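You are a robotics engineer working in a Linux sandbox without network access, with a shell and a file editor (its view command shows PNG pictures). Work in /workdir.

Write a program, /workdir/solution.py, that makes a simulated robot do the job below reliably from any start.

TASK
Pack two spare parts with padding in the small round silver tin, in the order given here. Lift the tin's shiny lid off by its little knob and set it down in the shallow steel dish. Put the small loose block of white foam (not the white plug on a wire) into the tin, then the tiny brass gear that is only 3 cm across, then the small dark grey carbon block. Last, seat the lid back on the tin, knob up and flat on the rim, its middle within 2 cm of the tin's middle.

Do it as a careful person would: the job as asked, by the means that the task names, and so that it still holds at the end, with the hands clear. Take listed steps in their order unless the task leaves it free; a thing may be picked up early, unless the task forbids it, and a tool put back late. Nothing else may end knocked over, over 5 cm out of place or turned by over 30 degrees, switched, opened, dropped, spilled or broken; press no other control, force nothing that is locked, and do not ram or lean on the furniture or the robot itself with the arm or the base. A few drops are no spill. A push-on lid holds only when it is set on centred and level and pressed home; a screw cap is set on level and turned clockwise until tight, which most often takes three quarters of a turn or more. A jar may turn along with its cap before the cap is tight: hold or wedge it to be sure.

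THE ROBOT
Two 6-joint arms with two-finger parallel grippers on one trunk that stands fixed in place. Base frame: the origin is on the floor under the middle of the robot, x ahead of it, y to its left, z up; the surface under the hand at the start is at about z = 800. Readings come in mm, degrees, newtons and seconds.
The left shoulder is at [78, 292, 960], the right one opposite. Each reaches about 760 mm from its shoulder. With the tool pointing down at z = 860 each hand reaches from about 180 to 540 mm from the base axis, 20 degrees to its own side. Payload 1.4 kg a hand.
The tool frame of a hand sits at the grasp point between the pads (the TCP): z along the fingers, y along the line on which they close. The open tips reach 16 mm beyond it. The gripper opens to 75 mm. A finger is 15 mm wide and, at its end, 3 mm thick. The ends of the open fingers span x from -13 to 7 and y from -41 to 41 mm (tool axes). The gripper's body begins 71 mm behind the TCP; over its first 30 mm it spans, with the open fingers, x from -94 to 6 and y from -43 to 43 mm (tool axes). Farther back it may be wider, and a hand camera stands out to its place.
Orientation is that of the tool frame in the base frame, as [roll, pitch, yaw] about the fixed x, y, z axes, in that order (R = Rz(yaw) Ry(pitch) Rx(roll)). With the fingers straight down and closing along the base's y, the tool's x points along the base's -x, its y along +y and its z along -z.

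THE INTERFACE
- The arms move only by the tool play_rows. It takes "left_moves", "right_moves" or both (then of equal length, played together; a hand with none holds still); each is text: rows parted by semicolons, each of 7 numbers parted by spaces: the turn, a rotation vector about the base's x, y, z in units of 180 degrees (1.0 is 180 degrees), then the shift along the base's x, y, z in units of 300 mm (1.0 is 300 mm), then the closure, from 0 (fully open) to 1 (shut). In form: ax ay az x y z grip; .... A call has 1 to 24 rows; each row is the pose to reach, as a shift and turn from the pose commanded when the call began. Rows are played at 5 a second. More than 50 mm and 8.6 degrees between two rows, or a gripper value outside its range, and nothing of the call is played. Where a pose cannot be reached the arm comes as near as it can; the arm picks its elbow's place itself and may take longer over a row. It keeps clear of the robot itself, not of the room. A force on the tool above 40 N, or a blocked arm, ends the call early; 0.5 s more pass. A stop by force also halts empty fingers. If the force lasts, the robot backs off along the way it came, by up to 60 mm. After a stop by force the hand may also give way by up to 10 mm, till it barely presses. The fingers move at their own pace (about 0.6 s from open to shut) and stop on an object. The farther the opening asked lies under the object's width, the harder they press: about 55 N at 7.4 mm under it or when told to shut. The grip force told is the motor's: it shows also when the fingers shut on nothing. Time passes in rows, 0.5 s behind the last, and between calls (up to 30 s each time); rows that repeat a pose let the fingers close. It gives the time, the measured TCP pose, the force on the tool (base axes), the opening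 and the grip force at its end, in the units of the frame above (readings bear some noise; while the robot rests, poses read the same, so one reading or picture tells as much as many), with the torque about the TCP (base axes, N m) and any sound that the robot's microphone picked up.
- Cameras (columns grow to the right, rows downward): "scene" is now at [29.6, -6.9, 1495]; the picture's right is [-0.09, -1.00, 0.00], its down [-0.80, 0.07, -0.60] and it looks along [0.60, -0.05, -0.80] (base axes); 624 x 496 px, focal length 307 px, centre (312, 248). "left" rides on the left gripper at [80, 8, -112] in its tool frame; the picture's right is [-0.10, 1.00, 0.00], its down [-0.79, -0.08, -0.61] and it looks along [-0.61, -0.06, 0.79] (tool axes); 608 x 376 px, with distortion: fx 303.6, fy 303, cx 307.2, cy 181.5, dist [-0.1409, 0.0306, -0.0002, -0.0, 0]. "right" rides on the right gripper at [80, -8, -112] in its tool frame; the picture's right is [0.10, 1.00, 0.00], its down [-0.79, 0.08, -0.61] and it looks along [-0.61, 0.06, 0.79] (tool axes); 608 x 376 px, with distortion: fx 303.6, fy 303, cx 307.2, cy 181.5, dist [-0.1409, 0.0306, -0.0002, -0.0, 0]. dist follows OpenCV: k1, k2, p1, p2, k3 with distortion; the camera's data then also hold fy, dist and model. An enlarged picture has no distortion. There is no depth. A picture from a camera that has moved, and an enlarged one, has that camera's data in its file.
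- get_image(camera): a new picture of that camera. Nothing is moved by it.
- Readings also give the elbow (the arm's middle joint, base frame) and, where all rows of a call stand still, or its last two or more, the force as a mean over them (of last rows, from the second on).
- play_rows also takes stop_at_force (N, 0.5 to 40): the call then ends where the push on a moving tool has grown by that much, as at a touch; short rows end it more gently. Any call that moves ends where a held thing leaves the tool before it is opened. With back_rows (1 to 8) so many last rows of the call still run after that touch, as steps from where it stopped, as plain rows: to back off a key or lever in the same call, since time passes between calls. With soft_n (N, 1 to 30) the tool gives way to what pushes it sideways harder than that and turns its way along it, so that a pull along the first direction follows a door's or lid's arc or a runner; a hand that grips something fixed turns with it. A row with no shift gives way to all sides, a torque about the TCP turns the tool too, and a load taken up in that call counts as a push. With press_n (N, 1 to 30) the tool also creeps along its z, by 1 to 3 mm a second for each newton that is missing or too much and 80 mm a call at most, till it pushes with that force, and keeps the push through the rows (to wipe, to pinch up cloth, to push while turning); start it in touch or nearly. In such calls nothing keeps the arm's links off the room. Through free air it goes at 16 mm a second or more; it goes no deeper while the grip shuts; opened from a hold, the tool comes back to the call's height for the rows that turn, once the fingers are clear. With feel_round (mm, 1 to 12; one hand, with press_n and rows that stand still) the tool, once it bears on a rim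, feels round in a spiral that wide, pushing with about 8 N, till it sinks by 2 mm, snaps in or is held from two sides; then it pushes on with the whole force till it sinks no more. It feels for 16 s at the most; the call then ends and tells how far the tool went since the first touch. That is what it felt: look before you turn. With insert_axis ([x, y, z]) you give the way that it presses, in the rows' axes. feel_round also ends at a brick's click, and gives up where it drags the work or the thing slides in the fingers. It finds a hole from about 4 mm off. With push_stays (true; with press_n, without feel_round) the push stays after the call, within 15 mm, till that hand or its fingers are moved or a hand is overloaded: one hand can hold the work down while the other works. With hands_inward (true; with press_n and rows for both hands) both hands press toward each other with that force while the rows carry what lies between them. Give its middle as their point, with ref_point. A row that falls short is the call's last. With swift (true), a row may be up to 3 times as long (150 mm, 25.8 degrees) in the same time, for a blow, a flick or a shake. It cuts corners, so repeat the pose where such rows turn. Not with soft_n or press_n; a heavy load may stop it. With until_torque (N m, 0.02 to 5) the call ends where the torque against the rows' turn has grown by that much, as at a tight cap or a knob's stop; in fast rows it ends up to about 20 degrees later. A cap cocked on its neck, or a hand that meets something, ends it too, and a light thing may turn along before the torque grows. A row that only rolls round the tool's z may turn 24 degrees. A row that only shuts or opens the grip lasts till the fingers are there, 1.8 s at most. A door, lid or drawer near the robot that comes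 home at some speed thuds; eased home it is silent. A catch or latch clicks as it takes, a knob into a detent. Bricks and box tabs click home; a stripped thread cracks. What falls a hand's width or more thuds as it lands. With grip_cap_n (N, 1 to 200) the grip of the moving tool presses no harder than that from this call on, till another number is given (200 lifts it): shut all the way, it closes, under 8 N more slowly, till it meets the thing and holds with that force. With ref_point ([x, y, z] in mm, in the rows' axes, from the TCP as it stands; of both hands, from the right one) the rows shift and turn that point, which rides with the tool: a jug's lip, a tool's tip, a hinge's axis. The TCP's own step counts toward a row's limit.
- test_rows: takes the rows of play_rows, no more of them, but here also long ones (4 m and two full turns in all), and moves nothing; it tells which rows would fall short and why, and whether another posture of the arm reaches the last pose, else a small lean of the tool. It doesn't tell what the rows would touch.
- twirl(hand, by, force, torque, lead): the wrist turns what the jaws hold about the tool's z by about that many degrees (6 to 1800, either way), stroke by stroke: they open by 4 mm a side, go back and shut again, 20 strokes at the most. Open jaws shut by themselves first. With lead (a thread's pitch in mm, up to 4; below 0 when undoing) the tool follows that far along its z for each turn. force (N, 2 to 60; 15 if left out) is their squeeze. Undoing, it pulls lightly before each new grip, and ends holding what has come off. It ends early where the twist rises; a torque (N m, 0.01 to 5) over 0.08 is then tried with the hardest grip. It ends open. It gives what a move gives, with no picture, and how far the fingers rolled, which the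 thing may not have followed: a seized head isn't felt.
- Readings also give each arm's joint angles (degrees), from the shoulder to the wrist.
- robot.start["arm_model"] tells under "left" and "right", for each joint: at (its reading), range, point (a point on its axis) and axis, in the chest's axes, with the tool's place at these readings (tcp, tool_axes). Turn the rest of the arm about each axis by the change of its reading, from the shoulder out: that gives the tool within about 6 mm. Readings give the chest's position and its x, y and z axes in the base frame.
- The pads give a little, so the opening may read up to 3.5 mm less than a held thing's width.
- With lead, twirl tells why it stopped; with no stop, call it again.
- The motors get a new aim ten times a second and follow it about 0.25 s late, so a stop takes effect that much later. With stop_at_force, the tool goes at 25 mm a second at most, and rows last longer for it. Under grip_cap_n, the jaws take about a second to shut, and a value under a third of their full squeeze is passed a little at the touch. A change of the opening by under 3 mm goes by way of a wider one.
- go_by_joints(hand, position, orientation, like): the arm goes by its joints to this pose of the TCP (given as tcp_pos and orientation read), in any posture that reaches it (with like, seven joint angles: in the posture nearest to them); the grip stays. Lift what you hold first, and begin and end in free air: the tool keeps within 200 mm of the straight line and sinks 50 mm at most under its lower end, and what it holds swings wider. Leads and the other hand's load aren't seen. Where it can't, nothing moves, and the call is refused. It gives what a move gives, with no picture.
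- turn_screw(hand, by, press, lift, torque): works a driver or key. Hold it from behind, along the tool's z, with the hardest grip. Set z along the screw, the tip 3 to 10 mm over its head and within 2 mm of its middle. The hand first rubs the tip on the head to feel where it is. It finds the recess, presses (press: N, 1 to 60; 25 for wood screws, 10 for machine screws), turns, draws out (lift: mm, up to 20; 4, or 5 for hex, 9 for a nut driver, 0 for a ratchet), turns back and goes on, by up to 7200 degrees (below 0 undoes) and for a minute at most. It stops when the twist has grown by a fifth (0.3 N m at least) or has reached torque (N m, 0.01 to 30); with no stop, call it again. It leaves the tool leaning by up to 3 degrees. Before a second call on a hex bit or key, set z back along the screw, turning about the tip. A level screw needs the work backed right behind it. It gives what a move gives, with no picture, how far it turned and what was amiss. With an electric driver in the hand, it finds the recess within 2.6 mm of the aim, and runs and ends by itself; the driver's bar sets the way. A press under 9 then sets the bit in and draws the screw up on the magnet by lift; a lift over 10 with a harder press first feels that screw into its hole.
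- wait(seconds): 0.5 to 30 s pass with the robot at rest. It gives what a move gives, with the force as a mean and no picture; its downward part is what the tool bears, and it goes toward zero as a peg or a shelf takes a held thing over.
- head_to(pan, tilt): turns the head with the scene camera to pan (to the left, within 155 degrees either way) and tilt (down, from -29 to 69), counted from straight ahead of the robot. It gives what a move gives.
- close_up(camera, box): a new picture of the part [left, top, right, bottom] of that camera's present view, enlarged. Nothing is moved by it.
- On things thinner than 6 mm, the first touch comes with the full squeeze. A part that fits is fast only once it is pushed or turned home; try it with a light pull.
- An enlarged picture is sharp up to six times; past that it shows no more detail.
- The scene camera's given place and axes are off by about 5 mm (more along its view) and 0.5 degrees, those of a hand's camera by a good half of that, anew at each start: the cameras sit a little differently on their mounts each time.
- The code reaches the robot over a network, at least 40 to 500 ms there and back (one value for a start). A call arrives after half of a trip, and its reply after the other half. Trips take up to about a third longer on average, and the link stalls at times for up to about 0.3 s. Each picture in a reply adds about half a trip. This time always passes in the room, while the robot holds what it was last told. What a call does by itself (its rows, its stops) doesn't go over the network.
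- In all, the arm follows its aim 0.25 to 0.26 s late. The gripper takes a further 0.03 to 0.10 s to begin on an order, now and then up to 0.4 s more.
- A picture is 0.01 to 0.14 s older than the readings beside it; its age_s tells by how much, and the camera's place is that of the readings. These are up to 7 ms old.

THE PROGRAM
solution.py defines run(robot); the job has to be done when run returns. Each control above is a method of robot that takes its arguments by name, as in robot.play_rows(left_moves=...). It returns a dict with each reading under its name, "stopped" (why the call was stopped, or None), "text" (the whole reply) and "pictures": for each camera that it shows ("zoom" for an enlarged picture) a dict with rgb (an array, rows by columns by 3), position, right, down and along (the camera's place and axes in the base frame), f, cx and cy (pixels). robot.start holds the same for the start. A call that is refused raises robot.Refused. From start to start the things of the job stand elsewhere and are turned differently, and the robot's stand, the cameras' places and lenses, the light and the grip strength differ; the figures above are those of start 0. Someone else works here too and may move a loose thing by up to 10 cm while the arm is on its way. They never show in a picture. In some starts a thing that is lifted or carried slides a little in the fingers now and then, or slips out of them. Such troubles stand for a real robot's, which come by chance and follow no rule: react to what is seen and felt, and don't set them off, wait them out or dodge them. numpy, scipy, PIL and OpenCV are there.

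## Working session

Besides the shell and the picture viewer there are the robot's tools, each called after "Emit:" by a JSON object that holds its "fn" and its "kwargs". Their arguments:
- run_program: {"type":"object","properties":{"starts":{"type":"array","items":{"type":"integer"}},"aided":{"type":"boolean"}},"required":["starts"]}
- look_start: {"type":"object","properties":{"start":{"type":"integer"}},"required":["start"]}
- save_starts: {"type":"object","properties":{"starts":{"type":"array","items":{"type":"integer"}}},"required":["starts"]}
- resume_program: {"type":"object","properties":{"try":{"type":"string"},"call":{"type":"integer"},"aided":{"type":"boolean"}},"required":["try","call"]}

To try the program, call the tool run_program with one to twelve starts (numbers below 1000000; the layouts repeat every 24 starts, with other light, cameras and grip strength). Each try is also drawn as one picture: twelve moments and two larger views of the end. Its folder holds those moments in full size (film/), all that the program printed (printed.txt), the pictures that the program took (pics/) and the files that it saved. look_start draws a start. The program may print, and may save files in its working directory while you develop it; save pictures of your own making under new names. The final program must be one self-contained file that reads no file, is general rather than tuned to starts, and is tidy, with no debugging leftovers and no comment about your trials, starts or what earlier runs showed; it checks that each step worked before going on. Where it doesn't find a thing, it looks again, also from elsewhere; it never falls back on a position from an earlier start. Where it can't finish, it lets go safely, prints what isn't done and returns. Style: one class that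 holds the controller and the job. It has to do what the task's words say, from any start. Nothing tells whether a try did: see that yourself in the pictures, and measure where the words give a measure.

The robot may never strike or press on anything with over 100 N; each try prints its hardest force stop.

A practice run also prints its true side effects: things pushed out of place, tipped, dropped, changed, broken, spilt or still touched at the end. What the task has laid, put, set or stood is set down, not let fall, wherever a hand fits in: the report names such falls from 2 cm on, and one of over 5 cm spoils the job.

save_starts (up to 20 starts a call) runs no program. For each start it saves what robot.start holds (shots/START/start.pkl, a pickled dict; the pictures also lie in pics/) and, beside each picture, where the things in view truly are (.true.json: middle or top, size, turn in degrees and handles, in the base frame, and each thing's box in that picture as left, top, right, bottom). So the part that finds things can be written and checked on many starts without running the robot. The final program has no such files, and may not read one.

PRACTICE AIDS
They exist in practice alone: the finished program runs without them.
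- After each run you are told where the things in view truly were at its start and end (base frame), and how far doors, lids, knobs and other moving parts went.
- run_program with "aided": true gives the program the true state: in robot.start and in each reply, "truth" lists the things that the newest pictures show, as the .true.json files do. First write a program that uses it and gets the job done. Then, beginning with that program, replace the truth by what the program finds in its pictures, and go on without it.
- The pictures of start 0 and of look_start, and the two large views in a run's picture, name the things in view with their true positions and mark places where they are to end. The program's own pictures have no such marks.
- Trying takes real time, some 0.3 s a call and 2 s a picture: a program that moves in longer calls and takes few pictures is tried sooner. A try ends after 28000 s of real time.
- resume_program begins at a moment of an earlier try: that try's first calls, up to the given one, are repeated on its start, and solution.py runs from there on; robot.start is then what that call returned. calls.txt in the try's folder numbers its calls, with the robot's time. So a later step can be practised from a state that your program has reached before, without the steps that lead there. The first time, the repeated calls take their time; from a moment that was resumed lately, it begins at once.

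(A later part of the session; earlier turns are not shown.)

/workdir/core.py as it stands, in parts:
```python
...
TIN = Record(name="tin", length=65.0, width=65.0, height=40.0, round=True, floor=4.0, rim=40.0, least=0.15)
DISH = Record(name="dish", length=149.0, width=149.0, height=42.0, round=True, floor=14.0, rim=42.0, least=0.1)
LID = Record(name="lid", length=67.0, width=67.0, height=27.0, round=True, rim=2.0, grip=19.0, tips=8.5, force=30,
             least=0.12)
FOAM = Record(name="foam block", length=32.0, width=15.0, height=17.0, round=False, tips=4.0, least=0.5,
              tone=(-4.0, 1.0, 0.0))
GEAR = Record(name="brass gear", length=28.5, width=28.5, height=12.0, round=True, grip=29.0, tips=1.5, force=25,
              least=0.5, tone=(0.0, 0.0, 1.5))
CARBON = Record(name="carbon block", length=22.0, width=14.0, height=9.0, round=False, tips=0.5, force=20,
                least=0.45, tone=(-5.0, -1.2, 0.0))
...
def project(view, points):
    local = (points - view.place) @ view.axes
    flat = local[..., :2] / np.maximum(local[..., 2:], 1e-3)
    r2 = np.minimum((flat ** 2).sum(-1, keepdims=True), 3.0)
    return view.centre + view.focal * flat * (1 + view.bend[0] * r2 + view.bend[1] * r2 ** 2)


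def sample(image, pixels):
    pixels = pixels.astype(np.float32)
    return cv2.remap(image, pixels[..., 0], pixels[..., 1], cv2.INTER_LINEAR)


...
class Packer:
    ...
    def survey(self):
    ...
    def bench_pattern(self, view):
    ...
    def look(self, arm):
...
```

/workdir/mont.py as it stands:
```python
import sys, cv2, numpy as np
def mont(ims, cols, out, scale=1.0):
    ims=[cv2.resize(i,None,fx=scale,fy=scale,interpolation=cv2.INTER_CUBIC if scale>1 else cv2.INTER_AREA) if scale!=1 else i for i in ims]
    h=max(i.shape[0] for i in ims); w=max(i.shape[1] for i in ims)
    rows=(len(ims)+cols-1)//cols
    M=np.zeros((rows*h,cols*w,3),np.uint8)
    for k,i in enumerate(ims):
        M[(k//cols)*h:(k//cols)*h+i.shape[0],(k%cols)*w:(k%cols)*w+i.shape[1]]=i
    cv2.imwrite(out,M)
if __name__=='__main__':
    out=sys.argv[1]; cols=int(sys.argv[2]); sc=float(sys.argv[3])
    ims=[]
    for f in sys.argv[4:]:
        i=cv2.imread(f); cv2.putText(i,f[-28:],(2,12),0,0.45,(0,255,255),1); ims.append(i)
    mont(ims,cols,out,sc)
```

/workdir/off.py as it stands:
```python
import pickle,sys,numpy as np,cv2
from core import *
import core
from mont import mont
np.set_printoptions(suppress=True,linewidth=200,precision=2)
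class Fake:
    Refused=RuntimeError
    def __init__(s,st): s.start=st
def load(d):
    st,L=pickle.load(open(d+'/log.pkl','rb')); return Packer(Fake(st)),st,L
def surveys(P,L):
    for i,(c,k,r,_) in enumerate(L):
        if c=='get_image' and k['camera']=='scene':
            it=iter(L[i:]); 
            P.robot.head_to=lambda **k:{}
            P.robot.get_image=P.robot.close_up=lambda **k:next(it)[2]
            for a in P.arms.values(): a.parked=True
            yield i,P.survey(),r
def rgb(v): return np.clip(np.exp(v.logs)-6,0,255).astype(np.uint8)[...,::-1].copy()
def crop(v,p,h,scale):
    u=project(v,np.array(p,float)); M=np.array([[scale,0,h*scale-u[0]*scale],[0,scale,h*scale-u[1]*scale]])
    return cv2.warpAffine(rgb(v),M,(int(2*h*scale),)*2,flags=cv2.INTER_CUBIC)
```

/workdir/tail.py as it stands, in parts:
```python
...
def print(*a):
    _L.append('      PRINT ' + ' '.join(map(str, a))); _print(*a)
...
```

Emit:
{"fn": "run_program", "kwargs": {"starts": [1,5,8,9,11,13,16,18], "aided": true}}

```text
start 1: the program ran to its end; ended at 92 s after 66 calls; force stops 0; side effects: plug dish was pushed out of place; picture: runs/010_start1/film.png
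truly, at the start (base frame, mm): plug middle [410.0, -50.0, 853.0], turned 180.0 degrees; steel parts dish middle [550.0, -80.0, 821.0], turned 180.0 degrees; foam piece middle [375.0, -189.0, 809.0]; dross tin middle [410.0, -50.0, 820.0], turned 180.0 degrees; brass pinion middle [338.0, -30.0, 806.0], turned 153.0 degrees; carbon brush middle [508.0, 72.0, 804.0], turned 44.0 degrees; output shaft middle [396.0, -262.0, 850.0], turned to -0.0 degrees (shut -2.0, open 2.0); worm gearbox middle [416.0, -319.0, 859.0], turned -164.0 degrees; output shaft middle [569.0, -196.0, 850.0], turned to -0.0 degrees (shut -2.0, open 2.0); output shaft middle [518.0, -326.0, 850.0], turned to -0.0 degrees (shut -2.0, open 2.0); shaft sleeve middle [644.0, 297.0, 820.0], turned -71.0 degrees; worm gearbox middle [575.0, -257.0, 859.0], turned -178.0 degrees; shaft sleeve middle [645.0, 362.0, 820.0], turned -93.0 degrees; worm gearbox middle [541.0, -383.0, 859.0], turned -162.0 degrees; worm wheel middle [630.0, 510.0, 814.0], turned 180.0 degrees; white connector middle [626.0, -182.0, 808.0], turned -108.0 degrees
truly, at the end (base frame, mm): plug middle [411.0, -49.0, 853.0], turned -179.0 degrees; steel parts dish middle [624.0, -105.0, 821.0], turned 173.0 degrees; foam piece middle [375.0, -189.0, 809.0]; dross tin middle [410.0, -50.0, 820.0], turned 180.0 degrees; brass pinion middle [338.0, -30.0, 806.0], turned 153.0 degrees; carbon brush middle [508.0, 72.0, 804.0], turned 44.0 degrees; worm gearbox middle [416.0, -319.0, 859.0], turned -164.0 degrees; output shaft middle [396.0, -262.0, 850.0], turned to -0.0 degrees (shut -2.0, open 2.0); worm gearbox middle [413.0, -504.0, 859.0], turned -80.0 degrees; output shaft middle [414.0, -507.0, 850.0], turned to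 0.0 degrees (shut -2.0, open 2.0); output shaft middle [332.0, -561.0, 850.0], turned to -0.0 degrees (shut -2.0, open 2.0); output shaft middle [518.0, -326.0, 850.0], turned to -0.0 degrees (shut -2.0, open 2.0); worm gearbox middle [541.0, -383.0, 859.0], turned -162.0 degrees; worm gearbox middle [321.0, -621.0, 859.0], turned 166.0 degrees; worm gearbox middle [575.0, -257.0, 859.0], turned -178.0 degrees; gear motor middle [444.0, -627.0, 922.0], turned -172.0 degrees
truly, parts that move: output shaft turns from -2 (shut) to 2 (open) degrees: -0 at the start, -0 to -0 on the way, -0 at the end; output shaft turns from -2 (shut) to 2 (open) degrees: -0 at the start, -0 to -0 on the way, -0 at the end; output shaft turns from -2 (shut) to 2 (open) degrees: -0 at the start, -0 to -0 on the way, -0 at the end; output shaft turns from -2 (shut) to 2 (open) degrees: 0 at the start, 0 to 0 on the way, 0 at the end; output shaft turns from -2 (shut) to 2 (open) degrees: -0 at the start, -0 to -0 on the way, -0 at the end; output shaft turns from -2 (shut) to 2 (open) degrees: -0 at the start, -0 to -0 on the way, -0 at the end
Setback: the dish is no longer where it was seen.
Setback: the dish is out of reach.
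Setback: the dish is out of reach.
Setback: the dish is out of reach.
Setback: the dish is out of reach.
Setback: the dish is out of reach.
Not done: the lid is not put in the dish.
Not done: the foam block is not put in the tin.
Not done: the brass gear is not put in the tin.
Not done: the carbon block is not put in the tin.
Not done: the lid is not put on the tin.

start 5: the program ran to its end; ended at 391 s after 216 calls; force stops 0; side effects: dross tin on the floor; dross tin was pushed out of place; dross tin was dropped, not set down; picture: runs/010_start5/film.png
truly, at the start (base frame, mm): plug middle [460.0, 0.0, 853.0], turned 180.0 degrees; steel parts dish middle [595.0, 3.0, 821.0], turned 84.0 degrees; foam piece middle [425.0, -139.0, 809.0]; dross tin middle [460.0, 0.0, 820.0], turned 180.0 degrees; brass pinion middle [392.0, 239.0, 806.0], turned -92.0 degrees; carbon brush middle [619.0, 189.0, 804.0], turned 61.0 degrees; output shaft middle [446.0, -212.0, 850.0], turned to -0.0 degrees (shut -2.0, open 2.0); worm gearbox middle [466.0, -269.0, 859.0], turned -164.0 degrees; output shaft middle [619.0, -146.0, 850.0], turned to -0.0 degrees (shut -2.0, open 2.0); worm gearbox middle [625.0, -207.0, 859.0], turned -178.0 degrees; worm gearbox middle [463.0, -454.0, 859.0], turned -80.0 degrees; worm gearbox middle [591.0, -333.0, 859.0], turned -162.0 degrees
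truly, at the end (base frame, mm): plug middle [593.0, 4.0, 827.0], turned -171.0 degrees; steel parts dish middle [595.0, 3.0, 821.0], turned 84.0 degrees; dross tin middle [334.0, 240.0, 20.0], turned 156.0 degrees; carbon brush middle [619.0, 189.0, 804.0], turned 61.0 degrees; worm gearbox middle [466.0, -269.0, 859.0], turned -164.0 degrees; output shaft middle [382.0, -511.0, 850.0], turned to -0.0 degrees (shut -2.0, open 2.0); output shaft middle [446.0, -212.0, 850.0], turned to -0.0 degrees (shut -2.0, open 2.0); worm gearbox middle [463.0, -454.0, 859.0], turned -80.0 degrees; output shaft middle [464.0, -457.0, 850.0], turned to 0.0 degrees (shut -2.0, open 2.0); worm gearbox middle [371.0, -571.0, 859.0], turned 166.0 degrees; output shaft middle [568.0, -276.0, 850.0], turned to -0.0 degrees (shut -2.0, open 2.0); worm gearbox middle [591.0, -333.0, 859.0], turned -162.0 degrees; gear motor middle [494.0, -577.0, 922.0], turned -172.0 degrees; worm gearbox middle [625.0, -207.0, 859.0], turned -178.0 degrees; output shaft middle [619.0, -146.0, 850.0], turned to -0.0 degrees (shut -2.0, open 2.0)
truly, parts that move: output shaft turns from -2 (shut) to 2 (open) degrees: -0 at the start, -0 to -0 on the way, -0 at the end; output shaft turns from -2 (shut) to 2 (open) degrees: -0 at the start, -0 to -0 on the way, -0 at the end; output shaft turns from -2 (shut) to 2 (open) degrees: -0 at the start, -0 to -0 on the way, -0 at the end; output shaft turns from -2 (shut) to 2 (open) degrees: 0 at the start, 0 to 0 on the way, 0 at the end; output shaft turns from -2 (shut) to 2 (open) degrees: -0 at the start, -0 to -0 on the way, -0 at the end; output shaft turns from -2 (shut) to 2 (open) degrees: -0 at the start, -0 to -0 on the way, -0 at the end; output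 shaft turns from -2 (shut) to 2 (open) degrees: -0 at the start, -0 to -0 on the way, -0 at the end
Setback: the tin is not to be seen.
Setback: the brass gear is not to be seen.
Setback: the brass gear is not to be seen.
Setback: the brass gear is not to be seen.
Setback: the brass gear is not to be seen.
Not done: the brass gear is not put in the tin.
Not done: the carbon block is not put in the tin.
Not done: the lid is not put on the tin.

start 8: the program ran to its end; ended at 478 s after 271 calls; force stops 0; side effects: dross tin was pushed out of place; dross tin was dropped, not set down; picture: runs/010_start8/film.png
truly, at the start (base frame, mm): plug middle [360.0, -50.0, 853.0], turned 180.0 degrees; steel parts dish middle [500.0, -80.0, 821.0], turned 180.0 degrees; foam piece middle [325.0, -189.0, 809.0]; dross tin middle [360.0, -50.0, 820.0], turned 180.0 degrees; brass pinion middle [333.0, 82.0, 806.0], turned 86.0 degrees; carbon brush middle [440.0, 43.0, 804.0], turned 5.0 degrees; output shaft middle [346.0, -262.0, 850.0], turned to -0.0 degrees (shut -2.0, open 2.0); worm gearbox middle [366.0, -319.0, 859.0], turned -164.0 degrees; output shaft middle [468.0, -326.0, 850.0], turned to -0.0 degrees (shut -2.0, open 2.0); output shaft middle [519.0, -196.0, 850.0], turned to -0.0 degrees (shut -2.0, open 2.0); worm gearbox middle [525.0, -257.0, 859.0], turned -178.0 degrees; worm gearbox middle [491.0, -383.0, 859.0], turned -162.0 degrees; worm gearbox middle [363.0, -504.0, 859.0], turned -80.0 degrees; output shaft middle [364.0, -507.0, 850.0], turned to 0.0 degrees (shut -2.0, open 2.0); white connector middle [576.0, -182.0, 808.0], turned -108.0 degrees; output shaft middle [607.0, -310.0, 850.0], turned to -0.0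 degrees (shut -2.0, open 2.0)
truly, at the end (base frame, mm): plug middle [302.0, 237.0, 853.0], turned -167.0 degrees; steel parts dish middle [500.0, -80.0, 821.0], turned 180.0 degrees; foam piece middle [297.0, 247.0, 814.0]; dross tin middle [303.0, 236.0, 820.0], turned -80.0 degrees; brass pinion middle [311.0, 230.0, 810.0], turned 107.0 degrees; carbon brush middle [313.0, 233.0, 820.0], turned 15.0 degrees; worm gearbox middle [366.0, -319.0, 859.0], turned -164.0 degrees; output shaft middle [346.0, -262.0, 850.0], turned to -0.0 degrees (shut -2.0, open 2.0); worm gearbox middle [363.0, -504.0, 859.0], turned -80.0 degrees; output shaft middle [468.0, -326.0, 850.0], turned to -0.0 degrees (shut -2.0, open 2.0); output shaft middle [364.0, -507.0, 850.0], turned to 0.0 degrees (shut -2.0, open 2.0); worm gearbox middle [491.0, -383.0, 859.0], turned -162.0 degrees; output shaft middle [282.0, -561.0, 850.0], turned to -0.0 degrees (shut -2.0, open 2.0); worm gearbox middle [525.0, -257.0, 859.0], turned -178.0 degrees; output shaft middle [519.0, -196.0, 850.0], turned to -0.0 degrees (shut -2.0, open 2.0); worm gearbox middle [271.0, -621.0, 859.0], turned 166.0 degrees
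truly, parts that move: output shaft turns from -2 (shut) to 2 (open) degrees: -0 at the start, -0 to -0 on the way, -0 at the end; output shaft turns from -2 (shut) to 2 (open) degrees: -0 at the start, -0 to -0 on the way, -0 at the end; output shaft turns from -2 (shut) to 2 (open) degrees: -0 at the start, -0 to -0 on the way, -0 at the end; output shaft turns from -2 (shut) to 2 (open) degrees: 0 at the start, 0 to 0 on the way, 0 at the end; output shaft turns from -2 (shut) to 2 (open) degrees: -0 at the start, -0 to -0 on the way, -0 at the end; output shaft turns from -2 (shut) to 2 (open) degrees: -0 at the start, -0 to -0 on the way, -0 at the end; output shaft turns from -2 (shut) to 2 (open) degrees: -0 at the start, -0 to -0 on the way, -0 at the end
Setback: the left arm was stopped: stopped in row 2 (left hand): the held thing left the tool; the commanded pose is now the measured one.
Setback: the foam block is no longer where it was seen.
Setback: the foam block is not to be seen.
Setback: the foam block is not to be seen.
Setback: the foam block is no longer where it was seen.
Setback: the brass gear is no longer where it was seen.
The foam, the gear and the carbon block are in the tin, and the lid is on.

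start 9: the program ran to its end; ended at 314 s after 197 calls; force stops 0; side effects: dross tin was pushed out of place; dross tin was dropped, not set down; picture: runs/010_start9/film.png
truly, at the start (base frame, mm): plug middle [410.0, 0.0, 853.0], turned 180.0 degrees; steel parts dish middle [550.0, -30.0, 821.0], turned 180.0 degrees; foam piece middle [375.0, -139.0, 809.0]; dross tin middle [410.0, 0.0, 820.0], turned 180.0 degrees; brass pinion middle [410.0, 67.0, 806.0], turned 92.0 degrees; carbon brush middle [471.0, 228.0, 804.0], turned 51.0 degrees; output shaft middle [396.0, -212.0, 850.0], turned to -0.0 degrees (shut -2.0, open 2.0); worm gearbox middle [416.0, -269.0, 859.0], turned -164.0 degrees; output shaft middle [518.0, -276.0, 850.0], turned to -0.0 degrees (shut -2.0, open 2.0); output shaft middle [569.0, -146.0, 850.0], turned to -0.0 degrees (shut -2.0, open 2.0); worm gearbox middle [575.0, -207.0, 859.0], turned -178.0 degrees; worm gearbox middle [541.0, -333.0, 859.0], turned -162.0 degrees; worm gearbox middle [413.0, -454.0, 859.0], turned -80.0 degrees; output shaft middle [414.0, -457.0, 850.0], turned to 0.0 degrees (shut -2.0, open 2.0); white connector middle [626.0, -132.0, 808.0], turned -108.0 degrees
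truly, at the end (base frame, mm): plug middle [452.0, -67.0, 855.0], turned 176.0 degrees; steel parts dish middle [550.0, -30.0, 821.0], turned -180.0 degrees; foam piece middle [435.0, -74.0, 813.0]; dross tin middle [449.0, -66.0, 820.0], turned 164.0 degrees; brass pinion middle [463.0, -59.0, 810.0], turned 48.0 degrees; carbon brush middle [459.0, -71.0, 820.0], turned -60.0 degrees; worm gearbox middle [413.0, -454.0, 859.0], turned -80.0 degrees; output shaft middle [332.0, -511.0, 850.0], turned to -0.0 degrees (shut -2.0, open 2.0); worm gearbox middle [416.0, -269.0, 859.0], turned -164.0 degrees; output shaft middle [414.0, -457.0, 850.0], turned to 0.0 degrees (shut -2.0, open 2.0); output shaft middle [396.0, -212.0, 850.0], turned to -0.0 degrees (shut -2.0, open 2.0); worm gearbox middle [321.0, -571.0, 859.0], turned 166.0 degrees; output shaft middle [518.0, -276.0, 850.0], turned to -0.0 degrees (shut -2.0, open 2.0); worm gearbox middle [541.0, -333.0, 859.0], turned -162.0 degrees; gear motor middle [444.0, -577.0, 922.0], turned -172.0 degrees; worm gearbox middle [575.0, -207.0, 859.0], turned -178.0 degrees
truly, parts that move: output shaft turns from -2 (shut) to 2 (open) degrees: -0 at the start, -0 to -0 on the way, -0 at the end; output shaft turns from -2 (shut) to 2 (open) degrees: -0 at the start, -0 to -0 on the way, -0 at the end; output shaft turns from -2 (shut) to 2 (open) degrees: -0 at the start, -0 to -0 on the way, -0 at the end; output shaft turns from -2 (shut) to 2 (open) degrees: 0 at the start, 0 to 0 on the way, 0 at the end; output shaft turns from -2 (shut) to 2 (open) degrees: -0 at the start, -0 to -0 on the way, -0 at the end; output shaft turns from -2 (shut) to 2 (open) degrees: -0 at the start, -0 to -0 on the way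, -0 at the end; output shaft turns from -2 (shut) to 2 (open) degrees: -0 at the start, -0 to -0 on the way, -0 at the end
Setback: the brass gear is no longer where it was seen.
Setback: the tin is no longer where it was seen.
The foam, the gear and the carbon block are in the tin, and the lid is on.

start 11: the program ran to its end; ended at 338 s after 164 calls; force stops 0; side effects: foam bit on the floor; picture: runs/010_start11/film.png
truly, at the start (base frame, mm): plug middle [410.0, -50.0, 853.0], turned 180.0 degrees; steel parts dish middle [550.0, -80.0, 821.0], turned 180.0 degrees; foam piece middle [375.0, -189.0, 809.0]; dross tin middle [410.0, -50.0, 820.0], turned 180.0 degrees; brass pinion middle [344.0, -61.0, 806.0], turned 33.0 degrees; carbon brush middle [505.0, 49.0, 804.0], turned -174.0 degrees; output shaft middle [396.0, -262.0, 850.0], turned to -0.0 degrees (shut -2.0, open 2.0); worm gearbox middle [416.0, -319.0, 859.0], turned -164.0 degrees; output shaft middle [518.0, -326.0, 850.0], turned to -0.0 degrees (shut -2.0, open 2.0); output shaft middle [569.0, -196.0, 850.0], turned to -0.0 degrees (shut -2.0, open 2.0); worm gearbox middle [575.0, -257.0, 859.0], turned -178.0 degrees; worm gearbox middle [541.0, -383.0, 859.0], turned -162.0 degrees; shaft sleeve middle [644.0, 297.0, 820.0], turned -71.0 degrees; worm gearbox middle [413.0, -504.0, 859.0], turned -80.0 degrees; shaft sleeve middle [645.0, 362.0, 820.0], turned -93.0 degrees; white connector middle [626.0, -182.0, 808.0], turned -108.0 degrees
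truly, at the end (base frame, mm): plug middle [549.0, -80.0, 827.0], turned 169.0 degrees; steel parts dish middle [550.0, -80.0, 821.0], turned 180.0 degrees; dross tin middle [410.0, -50.0, 820.0], turned 180.0 degrees; brass pinion middle [344.0, -61.0, 806.0], turned 33.0 degrees; carbon brush middle [505.0, 49.0, 804.0], turned -174.0 degrees; worm gearbox middle [416.0, -319.0, 859.0], turned -164.0 degrees; output shaft middle [396.0, -262.0, 850.0], turned to -0.0 degrees (shut -2.0, open 2.0); worm gearbox middle [413.0, -504.0, 859.0], turned -80.0 degrees; output shaft middle [414.0, -507.0, 850.0], turned to 0.0 degrees (shut -2.0, open 2.0); output shaft middle [332.0, -561.0, 850.0], turned to -0.0 degrees (shut -2.0, open 2.0); output shaft middle [518.0, -326.0, 850.0], turned to -0.0 degrees (shut -2.0, open 2.0); worm gearbox middle [541.0, -383.0, 859.0], turned -162.0 degrees; worm gearbox middle [321.0, -621.0, 859.0], turned 166.0 degrees; worm gearbox middle [575.0, -257.0, 859.0], turned -178.0 degrees; output shaft middle [569.0, -196.0, 850.0], turned to -0.0 degrees (shut -2.0, open 2.0); gear motor middle [444.0, -627.0, 922.0], turned -172.0 degrees
truly, parts that move: output shaft turns from -2 (shut) to 2 (open) degrees: -0 at the start, -0 to -0 on the way, -0 at the end; output shaft turns from -2 (shut) to 2 (open) degrees: -0 at the start, -0 to -0 on the way, -0 at the end; output shaft turns from -2 (shut) to 2 (open) degrees: -0 at the start, -0 to -0 on the way, -0 at the end; output shaft turns from -2 (shut) to 2 (open) degrees: 0 at the start, 0 to 0 on the way, 0 at the end; output shaft turns from -2 (shut) to 2 (open) degrees: -0 at the start, -0 to -0 on the way, -0 at the end; output shaft turns from -2 (shut) to 2 (open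) degrees: -0 at the start, -0 to -0 on the way, -0 at the end; output shaft turns from -2 (shut) to 2 (open) degrees: -0 at the start, -0 to -0 on the way, -0 at the end
Setback: the left arm was stopped: stopped in row 2 (left hand): the held thing left the tool; the commanded pose is now the measured one.
Setback: the left arm was stopped: stopped in row 2 (left hand): the held thing left the tool; the commanded pose is now the measured one.
Setback: the foam block is not to be seen.
Setback: the foam block is no longer where it was seen.
Setback: the foam block is not to be seen.
Setback: the foam block is no longer where it was seen.
Not done: the foam block is not put in the tin.
Not done: the brass gear is not put in the tin.
Not done: the carbon block is not put in the tin.
Not done: the lid is not put on the tin.

start 13: the program ran to its end; ended at 351 s after 175 calls; force stops 0; side effects: foam bit is still touched; picture: runs/010_start13/film.png
truly, at the start (base frame, mm): plug middle [360.0, 50.0, 853.0], turned -180.0 degrees; steel parts dish middle [500.0, 20.0, 821.0], turned 180.0 degrees; foam piece middle [325.0, -89.0, 809.0]; dross tin middle [360.0, 50.0, 820.0], turned -180.0 degrees; brass pinion middle [287.0, 225.0, 806.0], turned -135.0 degrees; carbon brush middle [447.0, 266.0, 804.0], turned -87.0 degrees; output shaft middle [364.0, -407.0, 850.0], turned to 0.0 degrees (shut -2.0, open 2.0); worm gearbox middle [363.0, -403.0, 859.0], turned -80.0 degrees; gear motor middle [395.0, -526.0, 922.0], turned -172.0 degrees; worm gearbox middle [491.0, -283.0, 859.0], turned -162.0 degrees; gear motor middle [512.0, -594.0, 922.0], turned -175.0 degrees; output shaft middle [282.0, -461.0, 850.0], turned to -0.0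 degrees (shut -2.0, open 2.0); worm gearbox middle [271.0, -521.0, 859.0], turned 166.0 degrees; output shaft middle [469.0, -226.0, 850.0], turned to -0.0 degrees (shut -2.0, open 2.0); worm gearbox middle [636.0, -264.0, 859.0], turned -156.0 degrees; worm gearbox middle [367.0, -219.0, 859.0], turned -164.0 degrees
truly, at the end (base frame, mm): plug middle [496.0, 12.0, 827.0], turned -173.0 degrees; steel parts dish middle [500.0, 20.0, 821.0], turned -180.0 degrees; foam piece middle [270.0, 334.0, 1038.0]; dross tin middle [360.0, 50.0, 820.0], turned 180.0 degrees; brass pinion middle [287.0, 225.0, 806.0], turned -135.0 degrees; carbon brush middle [447.0, 266.0, 804.0], turned -87.0 degrees; worm gearbox middle [363.0, -403.0, 859.0], turned -80.0 degrees; output shaft middle [364.0, -407.0, 850.0], turned to 0.0 degrees (shut -2.0, open 2.0); output shaft middle [282.0, -461.0, 850.0], turned to -0.0 degrees (shut -2.0, open 2.0); worm gearbox middle [367.0, -219.0, 859.0], turned -164.0 degrees; worm gearbox middle [271.0, -521.0, 859.0], turned 166.0 degrees; output shaft middle [346.0, -162.0, 850.0], turned to -0.0 degrees (shut -2.0, open 2.0); gear motor middle [395.0, -526.0, 922.0], turned -172.0 degrees; worm gearbox middle [491.0, -283.0, 859.0], turned -162.0 degrees; output shaft middle [469.0, -226.0, 850.0], turned to -0.0 degrees (shut -2.0, open 2.0); worm gearbox middle [525.0, -157.0, 859.0], turned -178.0 degrees
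truly, parts that move: output shaft turns from -2 (shut) to 2 (open) degrees: 0 at the start, 0 to 0 on the way, 0 at the end; output shaft turns from -2 (shut) to 2 (open) degrees: -0 at the start, -0 to -0 on the way, -0 at the end; output shaft turns from -2 (shut) to 2 (open) degrees: -0 at the start, -0 to -0 on the way, -0 at the end; output shaft turns from -2 (shut) to 2 (open) degrees: -0 at the start, -0 to -0 on the way, -0 at the end; output shaft turns from -2 (shut) to 2 (open) degrees: -0 at the start, -0 to -0 on the way, -0 at the end; output shaft turns from -2 (shut) to 2 (open) degrees: -0 at the start, -0 to -0 on the way, -0 at the end; output shaft turns from -2 (shut) to 2 (open) degrees: -0 at the start, -0 to -0 on the way, -0 at the end
Setback: the left arm was stopped: stopped in row 2 (left hand): the held thing left the tool; the commanded pose is now the measured one.
Setback: the foam block is not to be seen.
Setback: the foam block is not to be seen.
Setback: the foam block is not to be seen.
Setback: the foam block is no longer where it was seen.
Setback: the foam block is not to be seen.
Not done: the foam block is not put in the tin.
Not done: the brass gear is not put in the tin.
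Not done: the carbon block is not put in the tin.
Not done: the lid is not put on the tin.

start 16: the program ran to its end; ended at 424 s after 176 calls; force stops 0; side effects: foam bit is still touched; picture: runs/010_start16/film.png
truly, at the start (base frame, mm): plug middle [460.0, -50.0, 853.0], turned 180.0 degrees; steel parts dish middle [600.0, -80.0, 821.0], turned 180.0 degrees; foam piece middle [425.0, -189.0, 809.0]; dross tin middle [460.0, -50.0, 820.0], turned 180.0 degrees; brass pinion middle [514.0, 175.0, 806.0], turned -153.0 degrees; carbon brush middle [572.0, 109.0, 804.0], turned 177.0 degrees; output shaft middle [446.0, -262.0, 850.0], turned to -0.0 degrees (shut -2.0, open 2.0); worm gearbox middle [466.0, -319.0, 859.0], turned -164.0 degrees; output shaft middle [568.0, -326.0, 850.0], turned to -0.0 degrees (shut -2.0, open 2.0); output shaft middle [619.0, -196.0, 850.0], turned to -0.0 degrees (shut -2.0, open 2.0); worm gearbox middle [625.0, -257.0, 859.0], turned -178.0 degrees; worm gearbox middle [591.0, -383.0, 859.0], turned -162.0 degrees; worm gearbox middle [463.0, -504.0, 859.0], turned -80.0 degrees; output shaft middle [464.0, -507.0, 850.0], turned to 0.0 degrees (shut -2.0, open 2.0); white connector middle [676.0, -182.0, 808.0], turned -108.0 degrees
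truly, at the end (base frame, mm): plug middle [595.0, -85.0, 827.0], turned 169.0 degrees; steel parts dish middle [600.0, -80.0, 821.0], turned 180.0 degrees; foam piece middle [291.0, 352.0, 1039.0]; dross tin middle [460.0, -50.0, 820.0], turned 180.0 degrees; brass pinion middle [514.0, 175.0, 806.0], turned -153.0 degrees; carbon brush middle [572.0, 109.0, 804.0], turned 177.0 degrees; output shaft middle [446.0, -262.0, 850.0], turned to -0.0 degrees (shut -2.0, open 2.0); worm gearbox middle [466.0, -319.0, 859.0], turned -164.0 degrees; worm gearbox middle [463.0, -504.0, 859.0], turned -80.0 degrees; output shaft middle [382.0, -561.0, 850.0], turned to -0.0 degrees (shut -2.0, open 2.0); output shaft middle [464.0, -507.0, 850.0], turned to 0.0 degrees (shut -2.0, open 2.0); output shaft middle [568.0, -326.0, 850.0], turned to -0.0 degrees (shut -2.0, open 2.0); worm gearbox middle [371.0, -621.0, 859.0], turned 166.0 degrees; worm gearbox middle [591.0, -383.0, 859.0], turned -162.0 degrees; worm gearbox middle [625.0, -257.0, 859.0], turned -178.0 degrees; output shaft middle [619.0, -196.0, 850.0], turned to -0.0 degrees (shut -2.0, open 2.0)
truly, parts that move: output shaft turns from -2 (shut) to 2 (open) degrees: -0 at the start, -0 to -0 on the way, -0 at the end; output shaft turns from -2 (shut) to 2 (open) degrees: -0 at the start, -0 to -0 on the way, -0 at the end; output shaft turns from -2 (shut) to 2 (open) degrees: -0 at the start, -0 to -0 on the way, -0 at the end; output shaft turns from -2 (shut) to 2 (open) degrees: 0 at the start, 0 to 0 on the way, 0 at the end; output shaft turns from -2 (shut) to 2 (open) degrees: -0 at the start, -0 to -0 on the way, -0 at the end; output shaft turns from -2 (shut) to 2 (open) degrees: -0 at the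 start, -0 to -0 on the way, -0 at the end; output shaft turns from -2 (shut) to 2 (open) degrees: -0 at the start, -0 to -0 on the way, -0 at the end
Setback: the left arm was stopped: stopped in row 2 (left hand): the held thing left the tool; the commanded pose is now the measured one.
Setback: the foam block is not to be seen.
Setback: the foam block is not to be seen.
Setback: the foam block is not to be seen.
Setback: the foam block is not to be seen.
Setback: the foam block is not to be seen.
Not done: the foam block is not put in the tin.
Not done: the brass gear is not put in the tin.
Not done: the carbon block is not put in the tin.
Not done: the lid is not put on the tin.

start 18: the program ran to its end; ended at 139 s after 92 calls; force stops 0; side effects: none; picture: runs/010_start18/film.png
truly, at the start (base frame, mm): plug middle [460.0, -50.0, 853.0], turned 180.0 degrees; steel parts dish middle [582.0, -27.0, 821.0], turned -1.0 degrees; foam piece middle [425.0, -189.0, 809.0]; dross tin middle [460.0, -50.0, 820.0], turned 180.0 degrees; brass pinion middle [471.0, 159.0, 806.0], turned -117.0 degrees; carbon brush middle [526.0, 200.0, 804.0], turned 42.0 degrees; output shaft middle [446.0, -262.0, 850.0], turned to -0.0 degrees (shut -2.0, open 2.0); worm gearbox middle [466.0, -319.0, 859.0], turned -164.0 degrees; output shaft middle [619.0, -196.0, 850.0], turned to -0.0 degrees (shut -2.0, open 2.0); output shaft middle [568.0, -326.0, 850.0], turned to -0.0 degrees (shut -2.0, open 2.0); worm gearbox middle [625.0, -257.0, 859.0], turned -178.0 degrees
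truly, at the end (base frame, mm): plug middle [460.0, -50.0, 853.0], turned 180.0 degrees; steel parts dish middle [582.0, -27.0, 821.0], turned -1.0 degrees; foam piece middle [425.0, -189.0, 809.0]; dross tin middle [460.0, -50.0, 820.0], turned 180.0 degrees; brass pinion middle [471.0, 159.0, 806.0], turned -117.0 degrees; carbon brush middle [526.0, 200.0, 804.0], turned 42.0 degrees; output shaft middle [446.0, -262.0, 850.0], turned to -0.0 degrees (shut -2.0, open 2.0); worm gearbox middle [466.0, -319.0, 859.0], turned -164.0 degrees; worm gearbox middle [463.0, -504.0, 859.0], turned -80.0 degrees; output shaft middle [382.0, -561.0, 850.0], turned to -0.0 degrees (shut -2.0, open 2.0); output shaft middle [464.0, -507.0, 850.0], turned to 0.0 degrees (shut -2.0, open 2.0); output shaft middle [568.0, -326.0, 850.0], turned to -0.0 degrees (shut -2.0, open 2.0); worm gearbox middle [371.0, -621.0, 859.0], turned 166.0 degrees; worm gearbox middle [591.0, -383.0, 859.0], turned -162.0 degrees; worm gearbox middle [625.0, -257.0, 859.0], turned -178.0 degrees; gear motor middle [494.0, -627.0, 922.0], turned -172.0 degrees
truly, parts that move: output shaft turns from -2 (shut) to 2 (open) degrees: -0 at the start, -0 to -0 on the way, -0 at the end; output shaft turns from -2 (shut) to 2 (open) degrees: -0 at the start, -0 to -0 on the way, -0 at the end; output shaft turns from -2 (shut) to 2 (open) degrees: -0 at the start, -0 to -0 on the way, -0 at the end; output shaft turns from -2 (shut) to 2 (open) degrees: -0 at the start, -0 to -0 on the way, -0 at the end; output shaft turns from -2 (shut) to 2 (open) degrees: 0 at the start, 0 to 0 on the way, 0 at the end; output shaft turns from -2 (shut) to 2 (open) degrees: -0 at the start, -0 to -0 on the way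, -0 at the end
Setback: the lid is no longer where it was seen.
Setback: the lid is no longer where it was seen.
Setback: the lid is no longer where it was seen.
Setback: the lid is no longer where it was seen.
Setback: the lid is no longer where it was seen.
Setback: the lid is no longer where it was seen.
Not done: the lid is not put in the dish.
Not done: the foam block is not put in the tin.
Not done: the brass gear is not put in the tin.
Not done: the carbon block is not put in the tin.
Not done: the lid is not put on the tin.
```

```bash
cd /workdir; cat > lg.sh <<'E'
#!/bin/bash
# lg.sh run start from to
awk -v a=$3 -v b=$4 '{ if ($1 ~ /^[0-9]+$/ && $3 !~ /^(pick|put|take_stock)/) n=$1; if (n>=a && n<=b) print }' /workdir/runs/$1_start$2/log.txt | sed -E 's/mount=[^]]*\]//; s/, /,/g; s/t0z[0-9.]*//g; s/\.0\b//g; s/ +/ /g' | cut -c1-${5:-190}
E
chmod +x lg.sh; ./lg.sh 010 1 20 26; echo; grep -m3 confirm runs/010_start18/log.txt | cut -c1-200; grep -m3 ' look' runs/010_start18/log.txt | cut -c1-200; echo; grep -n -B7 -A3 -m1 '!!' runs/010_start13/log.txt | cut -c1-190
```

```text
 20 34 move(right,[536.8,-76.3,868.4]) err=[-18.1,9.9,-2.3] op=19.2 ff=29.1 F=[-9.6,-0.5,-0.6]
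 T plu[525,-70,855]t7z873 pie[375,-189,809]tz818 tin[410,-50,820] pin[338,-30,806] bru[508,72,804]
 21 34 confirm(right,dish) -> EXC fit=[537.9,-86.2,800]0.00 score=0.10
 21 34 look(right) -> view(357,400) shift=[-15.3,7.2,0.1] twist=[-0.5,-2,-4.2]
 PRINT Setback: the dish is no longer where it was seen.
 30 43 take_stock(lid,dish)
 22 36 move(right,[516.2,-66,890],22.00) err=[-2.4,2,-5.6] op=19.2 ff=28.9 F=[-11.9,-5.6,-3.4]
 T plu[524,-70,874]t7z892 pie[375,-189,809]tz818 tin[410,-50,820] pin[338,-30,806] bru[508,72,804]
 23 38 move(right,[513.8,-64,985],22.00) err=[0.97,1.71,-2.53] op=19.2 ff=28.9 F=[3.7,1.9,1.7]
 T plu[527,-68,972]t6z990 pie[375,-189,809]tz818 tin[410,-50,820] pin[338,-30,806] bru[508,72,804]
 24 42 move(right,[280,-340,1035]) err=[-2.8,-0.7,3.3] op=19 ff=28.4 F=[5.1,-0.7,3.9]
 T plu[287,-350,1030]t7z1049 pie[375,-189,809]tz818 tin[410,-50,820] pin[338,-30,806] bru[508,72,804]

 12    19  confirm(right,lid) -> EXC fit=[475.6, -54.7, 840.0]0.00 score=0.09
 24    38  confirm(right,lid) -> EXC fit=[475.8, -55.7, 840.0]0.00 score=0.09
 36    57  confirm(right,lid) -> [-7.9, -1.2, 0.0] fit=[455.4, -53.1, 840.0]0.00 score=0.13
 12    19   look(right) -> view(13, 48) mount=[0.11, -2.42, -1.51] shift=[0.0, 0.0, 0.0] twist=[0.0, 0.0, 0.0]
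 24    38   look(right) -> view(11, 33) mount=[0.11, -2.42, -1.51] shift=[0.0, 0.0, 0.0] twist=[0.0, 0.0, 0.0]
 36    57   look(right) -> view(10, 40) mount=[0.11, -2.42, -1.51] shift=[0.0, 0.0, 0.0] twist=[0.0, 0.0, 0.0]

50- 40    66   look(left) -> view(152, 208) mount=[2.76, 1.38, -2.57] shift=[5.6, 7.9, -3.5] twist=[-0.7, 2.5, 4.1]
51- 41    70  set_opening(left,33.00) op=32.9 ff=0.0 F=[-0.6, 1.7, 0.3]
52- 42    71  move(left,[329.0, -89.5, 836.2]) err=[-0.78, 0.74, 0.04] op=32.9 ff=0.0 F=[0.0, -1.0, 2.3]
53- 43    71  confirm(left,foam block) -> [0.5, 0.0, 0.0] fit=[329.5, -89.5, 800.0]120.00 score=0.86
54- 43    71   look(left) -> view(163, 206) mount=[2.76, 1.38, -2.57] shift=[7.8, 9.8, -4.5] twist=[-0.9, 2.3, 3.8]
55- 44    74  move(left,[329.5, -89.5, 810.7]) err=[0.93, -0.26, 0.03] op=32.9 ff=0.1 F=[-0.8, 1.8, 3.5]
56- 45    75  set_opening(left,7.00) -> EXC op=7.0 ff=5.2 F=[-0.9, -0.4, -1.5]
57:      !! stopped in row 2 (left hand): the held thing left the tool; the commanded pose is now the measured one ['stopped in row 2 (left hand): the held thing left the tool; the commanded
58-      T plu[496, 12, 827]t0z841.0 pie[325, -90, 809]tz819.0 tin[360, 50, 820]t0z840.0 pin[287, 225, 806]t0z812.0 bru[447, 266, 804]t0z809.0
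59-      PRINT Setback: the left arm was stopped: stopped in row 2 (left hand): the held thing left the tool; the commanded pose is now the measured one.
60- 68   123 take_stock(foam block,tin)
```

```bash
cd /workdir; ./lg.sh 010 1 12 20; ls runs/010_start18/pics/*right.png runs/010_start1/pics/*right.png | head -20 | tr '\n' ' '
```

```text
 12 17 confirm(right,lid) -> [-0.4,1.2,0] fit=[399.1,-45.9,840]0.00 score=0.27
 12 17 look(right) -> view(497,555) shift=[-12.7,7.8,1.2] twist=[0,-2.1,-4.1]
 13 21 set_opening(right,37.00) op=36.8 ff=0 F=[0.3,0.6,1.5]
 14 23 move(right,[399.1,-45.9,880.7]) err=[1.39,-0.14,2.38] op=36.8 ff=0 F=[-2.2,-1.2,-0.1]
 15 23 confirm(right,lid) -> [0,0,0] fit=[399.1,-45.9,840]0.00 score=0.24
 15 23 look(right) -> view(499,550) shift=[-13,6.9,1.2] twist=[-0,-2.1,-4.2]
 16 26 move(right,[399.1,-45.9,855.2]) err=[-2.42,-1.85,-0.89] op=36.8 ff=0.1 F=[0.6,1.6,3.8]
 17 27 move(right,[399.1,-45.9,855.2]) err=[-0.76,-0.68,-0.32] op=36.8 ff=0.1 F=[-3.9,-2.9,0.2]
 18 30 set_opening(right,0) op=19.3 ff=28.7 F=[-4.1,-2.7,0.2]
 T plu[410,-50,854] pie[375,-189,809]tz818 tin[410,-50,820] pin[338,-30,806] bru[508,72,804]
 19 31 move(right,[399.9,-45.1,868.4],12) err=[0.7,1.1,-4.4] op=19.3 ff=28.2 F=[-2.4,-2.7,-1.7]
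 T plu[411,-50,862]t1z876 pie[375,-189,809]tz818 tin[410,-50,820] pin[338,-30,806] bru[508,72,804]
 21 34 put(right,dish) -> EXC
 19 31 plan_setting(right,dish[535.8,-76.8,800]) -> {point=[536.8,-76.3,829.4] way=[0,0,1] level=814.00 cost=0.00 hover=[536.8,-76.3,868.4]}
 20 34 move(right,[536.8,-76.3,868.4]) err=[-18.1,9.9,-2.3] op=19.2 ff=29.1 F=[-9.6,-0.5,-0.6]
 T plu[525,-70,855]t7z873 pie[375,-189,809]tz818 tin[410,-50,820] pin[338,-30,806] bru[508,72,804]
runs/010_start1/pics/000_right.png runs/010_start1/pics/014_right.png runs/010_start1/pics/018_right.png runs/010_start1/pics/026_right.png runs/010_start18/pics/000_right.png runs/010_start18/pics/014_right.png runs/010_start18/pics/028_right.png runs/010_start18/pics/042_right.png runs/010_start18/pics/046_right.png runs/010_start18/pics/061_right.png runs/010_start18/pics/065_right.png runs/010_start18/pics/080_right.png runs/010_start18/pics/084_right.png runs/010_start18/pics/099_right.png 
```

```bash
cd /workdir; cat >> off.py <<'E'
def restore(P,state):
    P.seen,P.arms,P.last_seen,P.lookalikes,P.handled,P.packed,P.tin_picture=pickle.loads(pickle.dumps(state))
    N={t.name:t for t in (TIN,DISH,LID,FOAM,GEAR,CARBON)}
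    for s in list(P.seen.values())+list(P.last_seen.values())+[a.load for a in P.arms.values() if a.load]: s.thing=N[s.thing.name]
    P.handled=[N[t.name] for t in P.handled]; P.packed=[N[t.name] for t in P.packed]
def replay(P,L,upto=10**9):
    """yields (index, kind, view, reply) for every scene survey and hand look"""
    for i,(c,k,r,state) in enumerate(L[:upto]):
        if c!='get_image': continue
        restore(P,state); P.readings.update(r)
        if k['camera']=='scene':
            it=iter(L[i:]); P.robot.head_to=lambda **k:{}
            P.robot.get_image=P.robot.close_up=lambda **k:next(it)[2]
            for a in P.arms.values(): a.parked=True
            yield i,'scene',P.survey(),r
        else:
            P.robot.get_image=lambda camera:r
            yield i,k['camera'],P.look(P.arms[k['camera']]),r
E
python3 - <<'E'
from off import *
P,st,L=load('runs/010_start18')
for i,k,v,r in replay(P,L,13):
    pass
print(i,k,v.quality,[t['centre'] for t in r['truth'] if t['name'] in('plug','steel parts dish')],P.seen['lid'].at,P.seen['dish'].at)
def g(x): return cv2.cvtColor(np.clip(128+x*50,0,255).astype(np.uint8),cv2.COLOR_GRAY2BGR)[100:450,100:600][::-1,::-1].copy()
d,m=P.bench_pattern(v)
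top=lambda w:sample(rgb(w),project(w,P.grid))[100:450,100:600][::-1,::-1].copy()
mont([g(P.pattern[0]),g(d),top(P.scene),top(v)],2,'v/a.png')
E
```

```text
11 right (13, 48) [[460.0, -50.0, 853.0], [582.0, -27.0, 821.0]] [463.3 -51.9 840. ] [582.7 -29.2 800. ]
```

View /workdir/v/a.png

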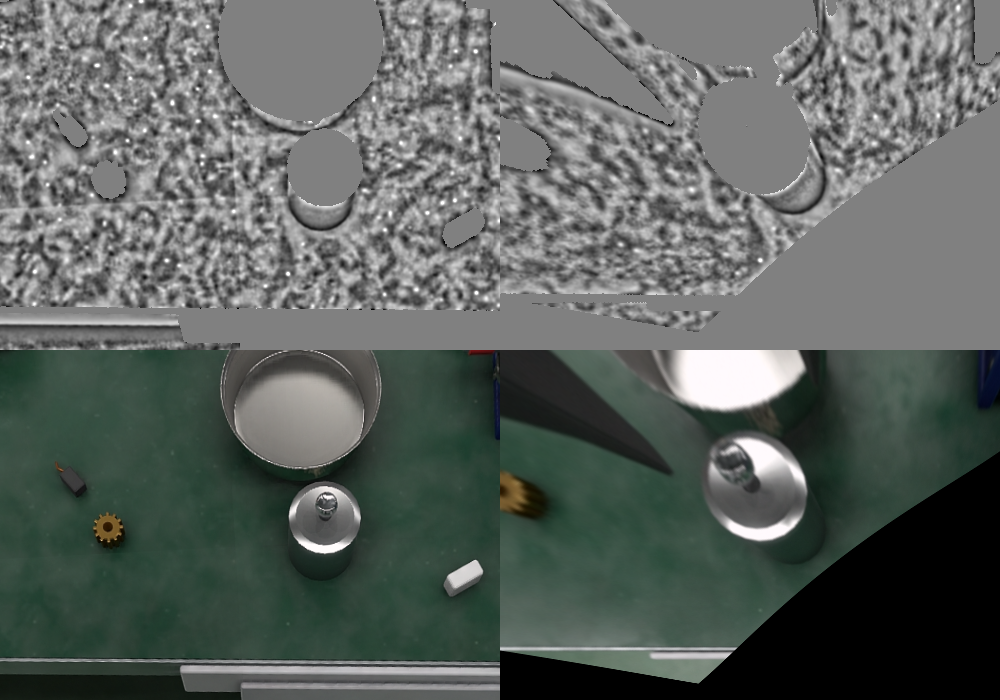

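```bash
cd /workdir; python3 - <<'E'
import re
for s in (5,8,9):
    L=open(f'runs/010_start{s}/log.txt').read().split('\n'); t0=None
    for i,l in enumerate(L):
        m=re.search(r'tin\[(\d+), (-?\d+), (\d+)\]t(\d+)',l) if l.startswith('      T') else None
        if m:
            p=[int(x) for x in m.groups()]; t0=t0 or p
            if abs(p[0]-t0[0])+abs(p[1]-t0[1])+abs(p[2]-t0[2])>9: break
    j=max(k for k in range(i) if 'plan_setting' in L[k])
    print(s,L[j][10:200])
    for l in L[i-9:i+1]:
        l=re.sub(r'plu\[[^ ]* [^ ]* [^ ]* |bru.*|mount=[^]]*\]','',l); print(re.sub(r' +',' ',l).replace(', ',',').replace('.0,',',')[:150])
E
```

```text
5  plan_setting(left,tin[457.8, -2.0, 800.0]) -> {point=[461.8, 2.9, 813.5] way=[-0.09, -0.11, 0.99] level=804.00 cost=3.26 gap=0.28 why=(75,7,0,8) hover=[457.6, -2.5, 862.5]}
 77 131 move(left,[461.5,2.1,819.4]) err=[2.72,-0.38,2.84] op=28.5 ff=24.0 F=[-0.5,-0.4,1.4]
 T pie[450,-13,814]tz824.0 tin[460,0,820]t0z840.0 pin[465,3,821]t8z829.0 
 78 133 move(left,[462.2,2.9,811.5]) err=[2,0.5,4.3] op=28.5 ff=23.8 F=[4.4,-4.7,2.2]
 T pie[449,-13,812]tz820.0 tin[460,-1,820]t0z840.0 pin[465,5,814]t8z822.0 
 79 134 move(left,[462.5,3.4,807.5]) err=[2.1,0.5,7.1] op=28.5 ff=23.6 F=[4.4,-5.8,4.6]
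 T pie[449,-13,812]tz820.0 tin[460,-1,820]t0z840.0 pin[465,6,813]t8z821.0 
 80 136 set_opening(left,34.00) op=30.0 ff=0.0 F=[1.6,-2.9,4.0]
 T pie[449,-13,812]tz820.0 tin[460,-1,820]t0z840.0 pin[466,5,810]t0z816.0 
 81 138 move(left,[457.1,-3.5,870.4]) err=[-0.37,1.97,-1.35] op=30.3 ff=0.1 F=[-5.6,7.2,-3.1]
 T pie[442,-17,865]tz873.0 tin[453,-5,873]t2z894.0 pin[459,2,863]t2z870.0 
8  plan_setting(left,tin[360.1, -49.1, 800.0]) -> {point=[352.1, -56.2, 813.3] way=[0.0, 0.0, 1.0] level=804.00 cost=3.26 gap=-0.42 why=(-60,9,0,0) hover=[352.1, -56.2, 862.3]}
176 317 move(left,[352.6,-56.4,819.3]) err=[2.4,-1.3,6.8] op=28.7 ff=21.5 F=[-1.3,2.5,1.4]
 T pie[370,-37,815]tz824.0 tin[359,-50,821]t2z843.0 pin[356,-55,824]t2z830.0 
177 318 move(left,[352.6,-56.4,811.3]) err=[2.7,-2,6.8] op=28.7 ff=21.8 F=[-1.9,2.2,4.9]
 T pie[371,-38,819]tz828.0 tin[358,-52,823]t7z849.0 pin[356,-56,816]t2z823.0 
178 320 move(left,[352.6,-56.4,807.3]) err=[3.4,-1.6,10.2] op=28.7 ff=21.6 F=[-4.2,4,5.7]
 T pie[371,-38,818]tz827.0 tin[358,-52,823]t6z848.0 pin[356,-56,815]t2z822.0 
179 326 set_opening(left,34.00) op=29.8 ff=0.1 F=[1,0,6.8]
 T pie[370,-39,818]tz827.0 tin[359,-53,823]t5z847.0 pin[356,-57,812]t5z820.0 
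180 328 move(left,[352.6,-56.4,870.3]) err=[-1.1,1.5,-4.8] op=29.6 ff=0.0 F=[-0.7,0.2,-2.6]
 T pie[365,-36,864]tz873.0 tin[354,-49,869]t5z893.0 pin[351,-54,859]t5z866.0 
9  plan_setting(right,tin[410.7, 8.5, 800.0]) -> {point=[414.5, 12.7, 812.5] way=[0.0, 0.0, 1.0] level=804.00 cost=0.78 gap=-0.26 why=(0,5,0,0) hover=[414.5, 12.7, 861.5]}
 81 130 move(right,[414.5,12.7,857.5]) err=[0.9,0.8,3.8] op=27.4 ff=23.6 F=[-3.5,-3.8,0.1]
 T pie[399,-9,813]tz822.0 tin[410,0,820]t0z840.0 pin[415,2,859]t0z865.0 
 82 133 move(right,[414.5,12.7,818.5]) err=[2.7,2.3,4.2] op=27.4 ff=23.2 F=[-0.3,-0.3,3.9]
 T pie[399,-11,814]tz825.0 tin[411,0,821]t1z841.0 pin[417,4,821]t1z827.0 
 83 134 move(right,[414.5,12.7,810.5]) err=[1,2.7,6.6] op=27.4 ff=23.7 F=[-1.8,-1.2,5.4]
 T pie[400,-13,816]tz825.0 tin[412,0,822]t3z845.0 pin[416,4,815]t1z821.0 
 84 136 move(right,[414.5,12.7,806.5]) err=[4.2,3.9,9.7] op=27.4 ff=23.7 F=[-3.7,-3.6,5.2]
 T pie[401,-12,819]tz829.0 tin[413,2,824]t7z849.0 pin[418,6,815]t1z821.0 
 85 142 set_opening(right,34.00) op=28.4 ff=0.1 F=[-1.5,-2.2,7.4]
 T pie[403,-11,819]tz828.0 tin[414,3,824]t7z849.0 pin[420,7,813]t7z821.0 
```

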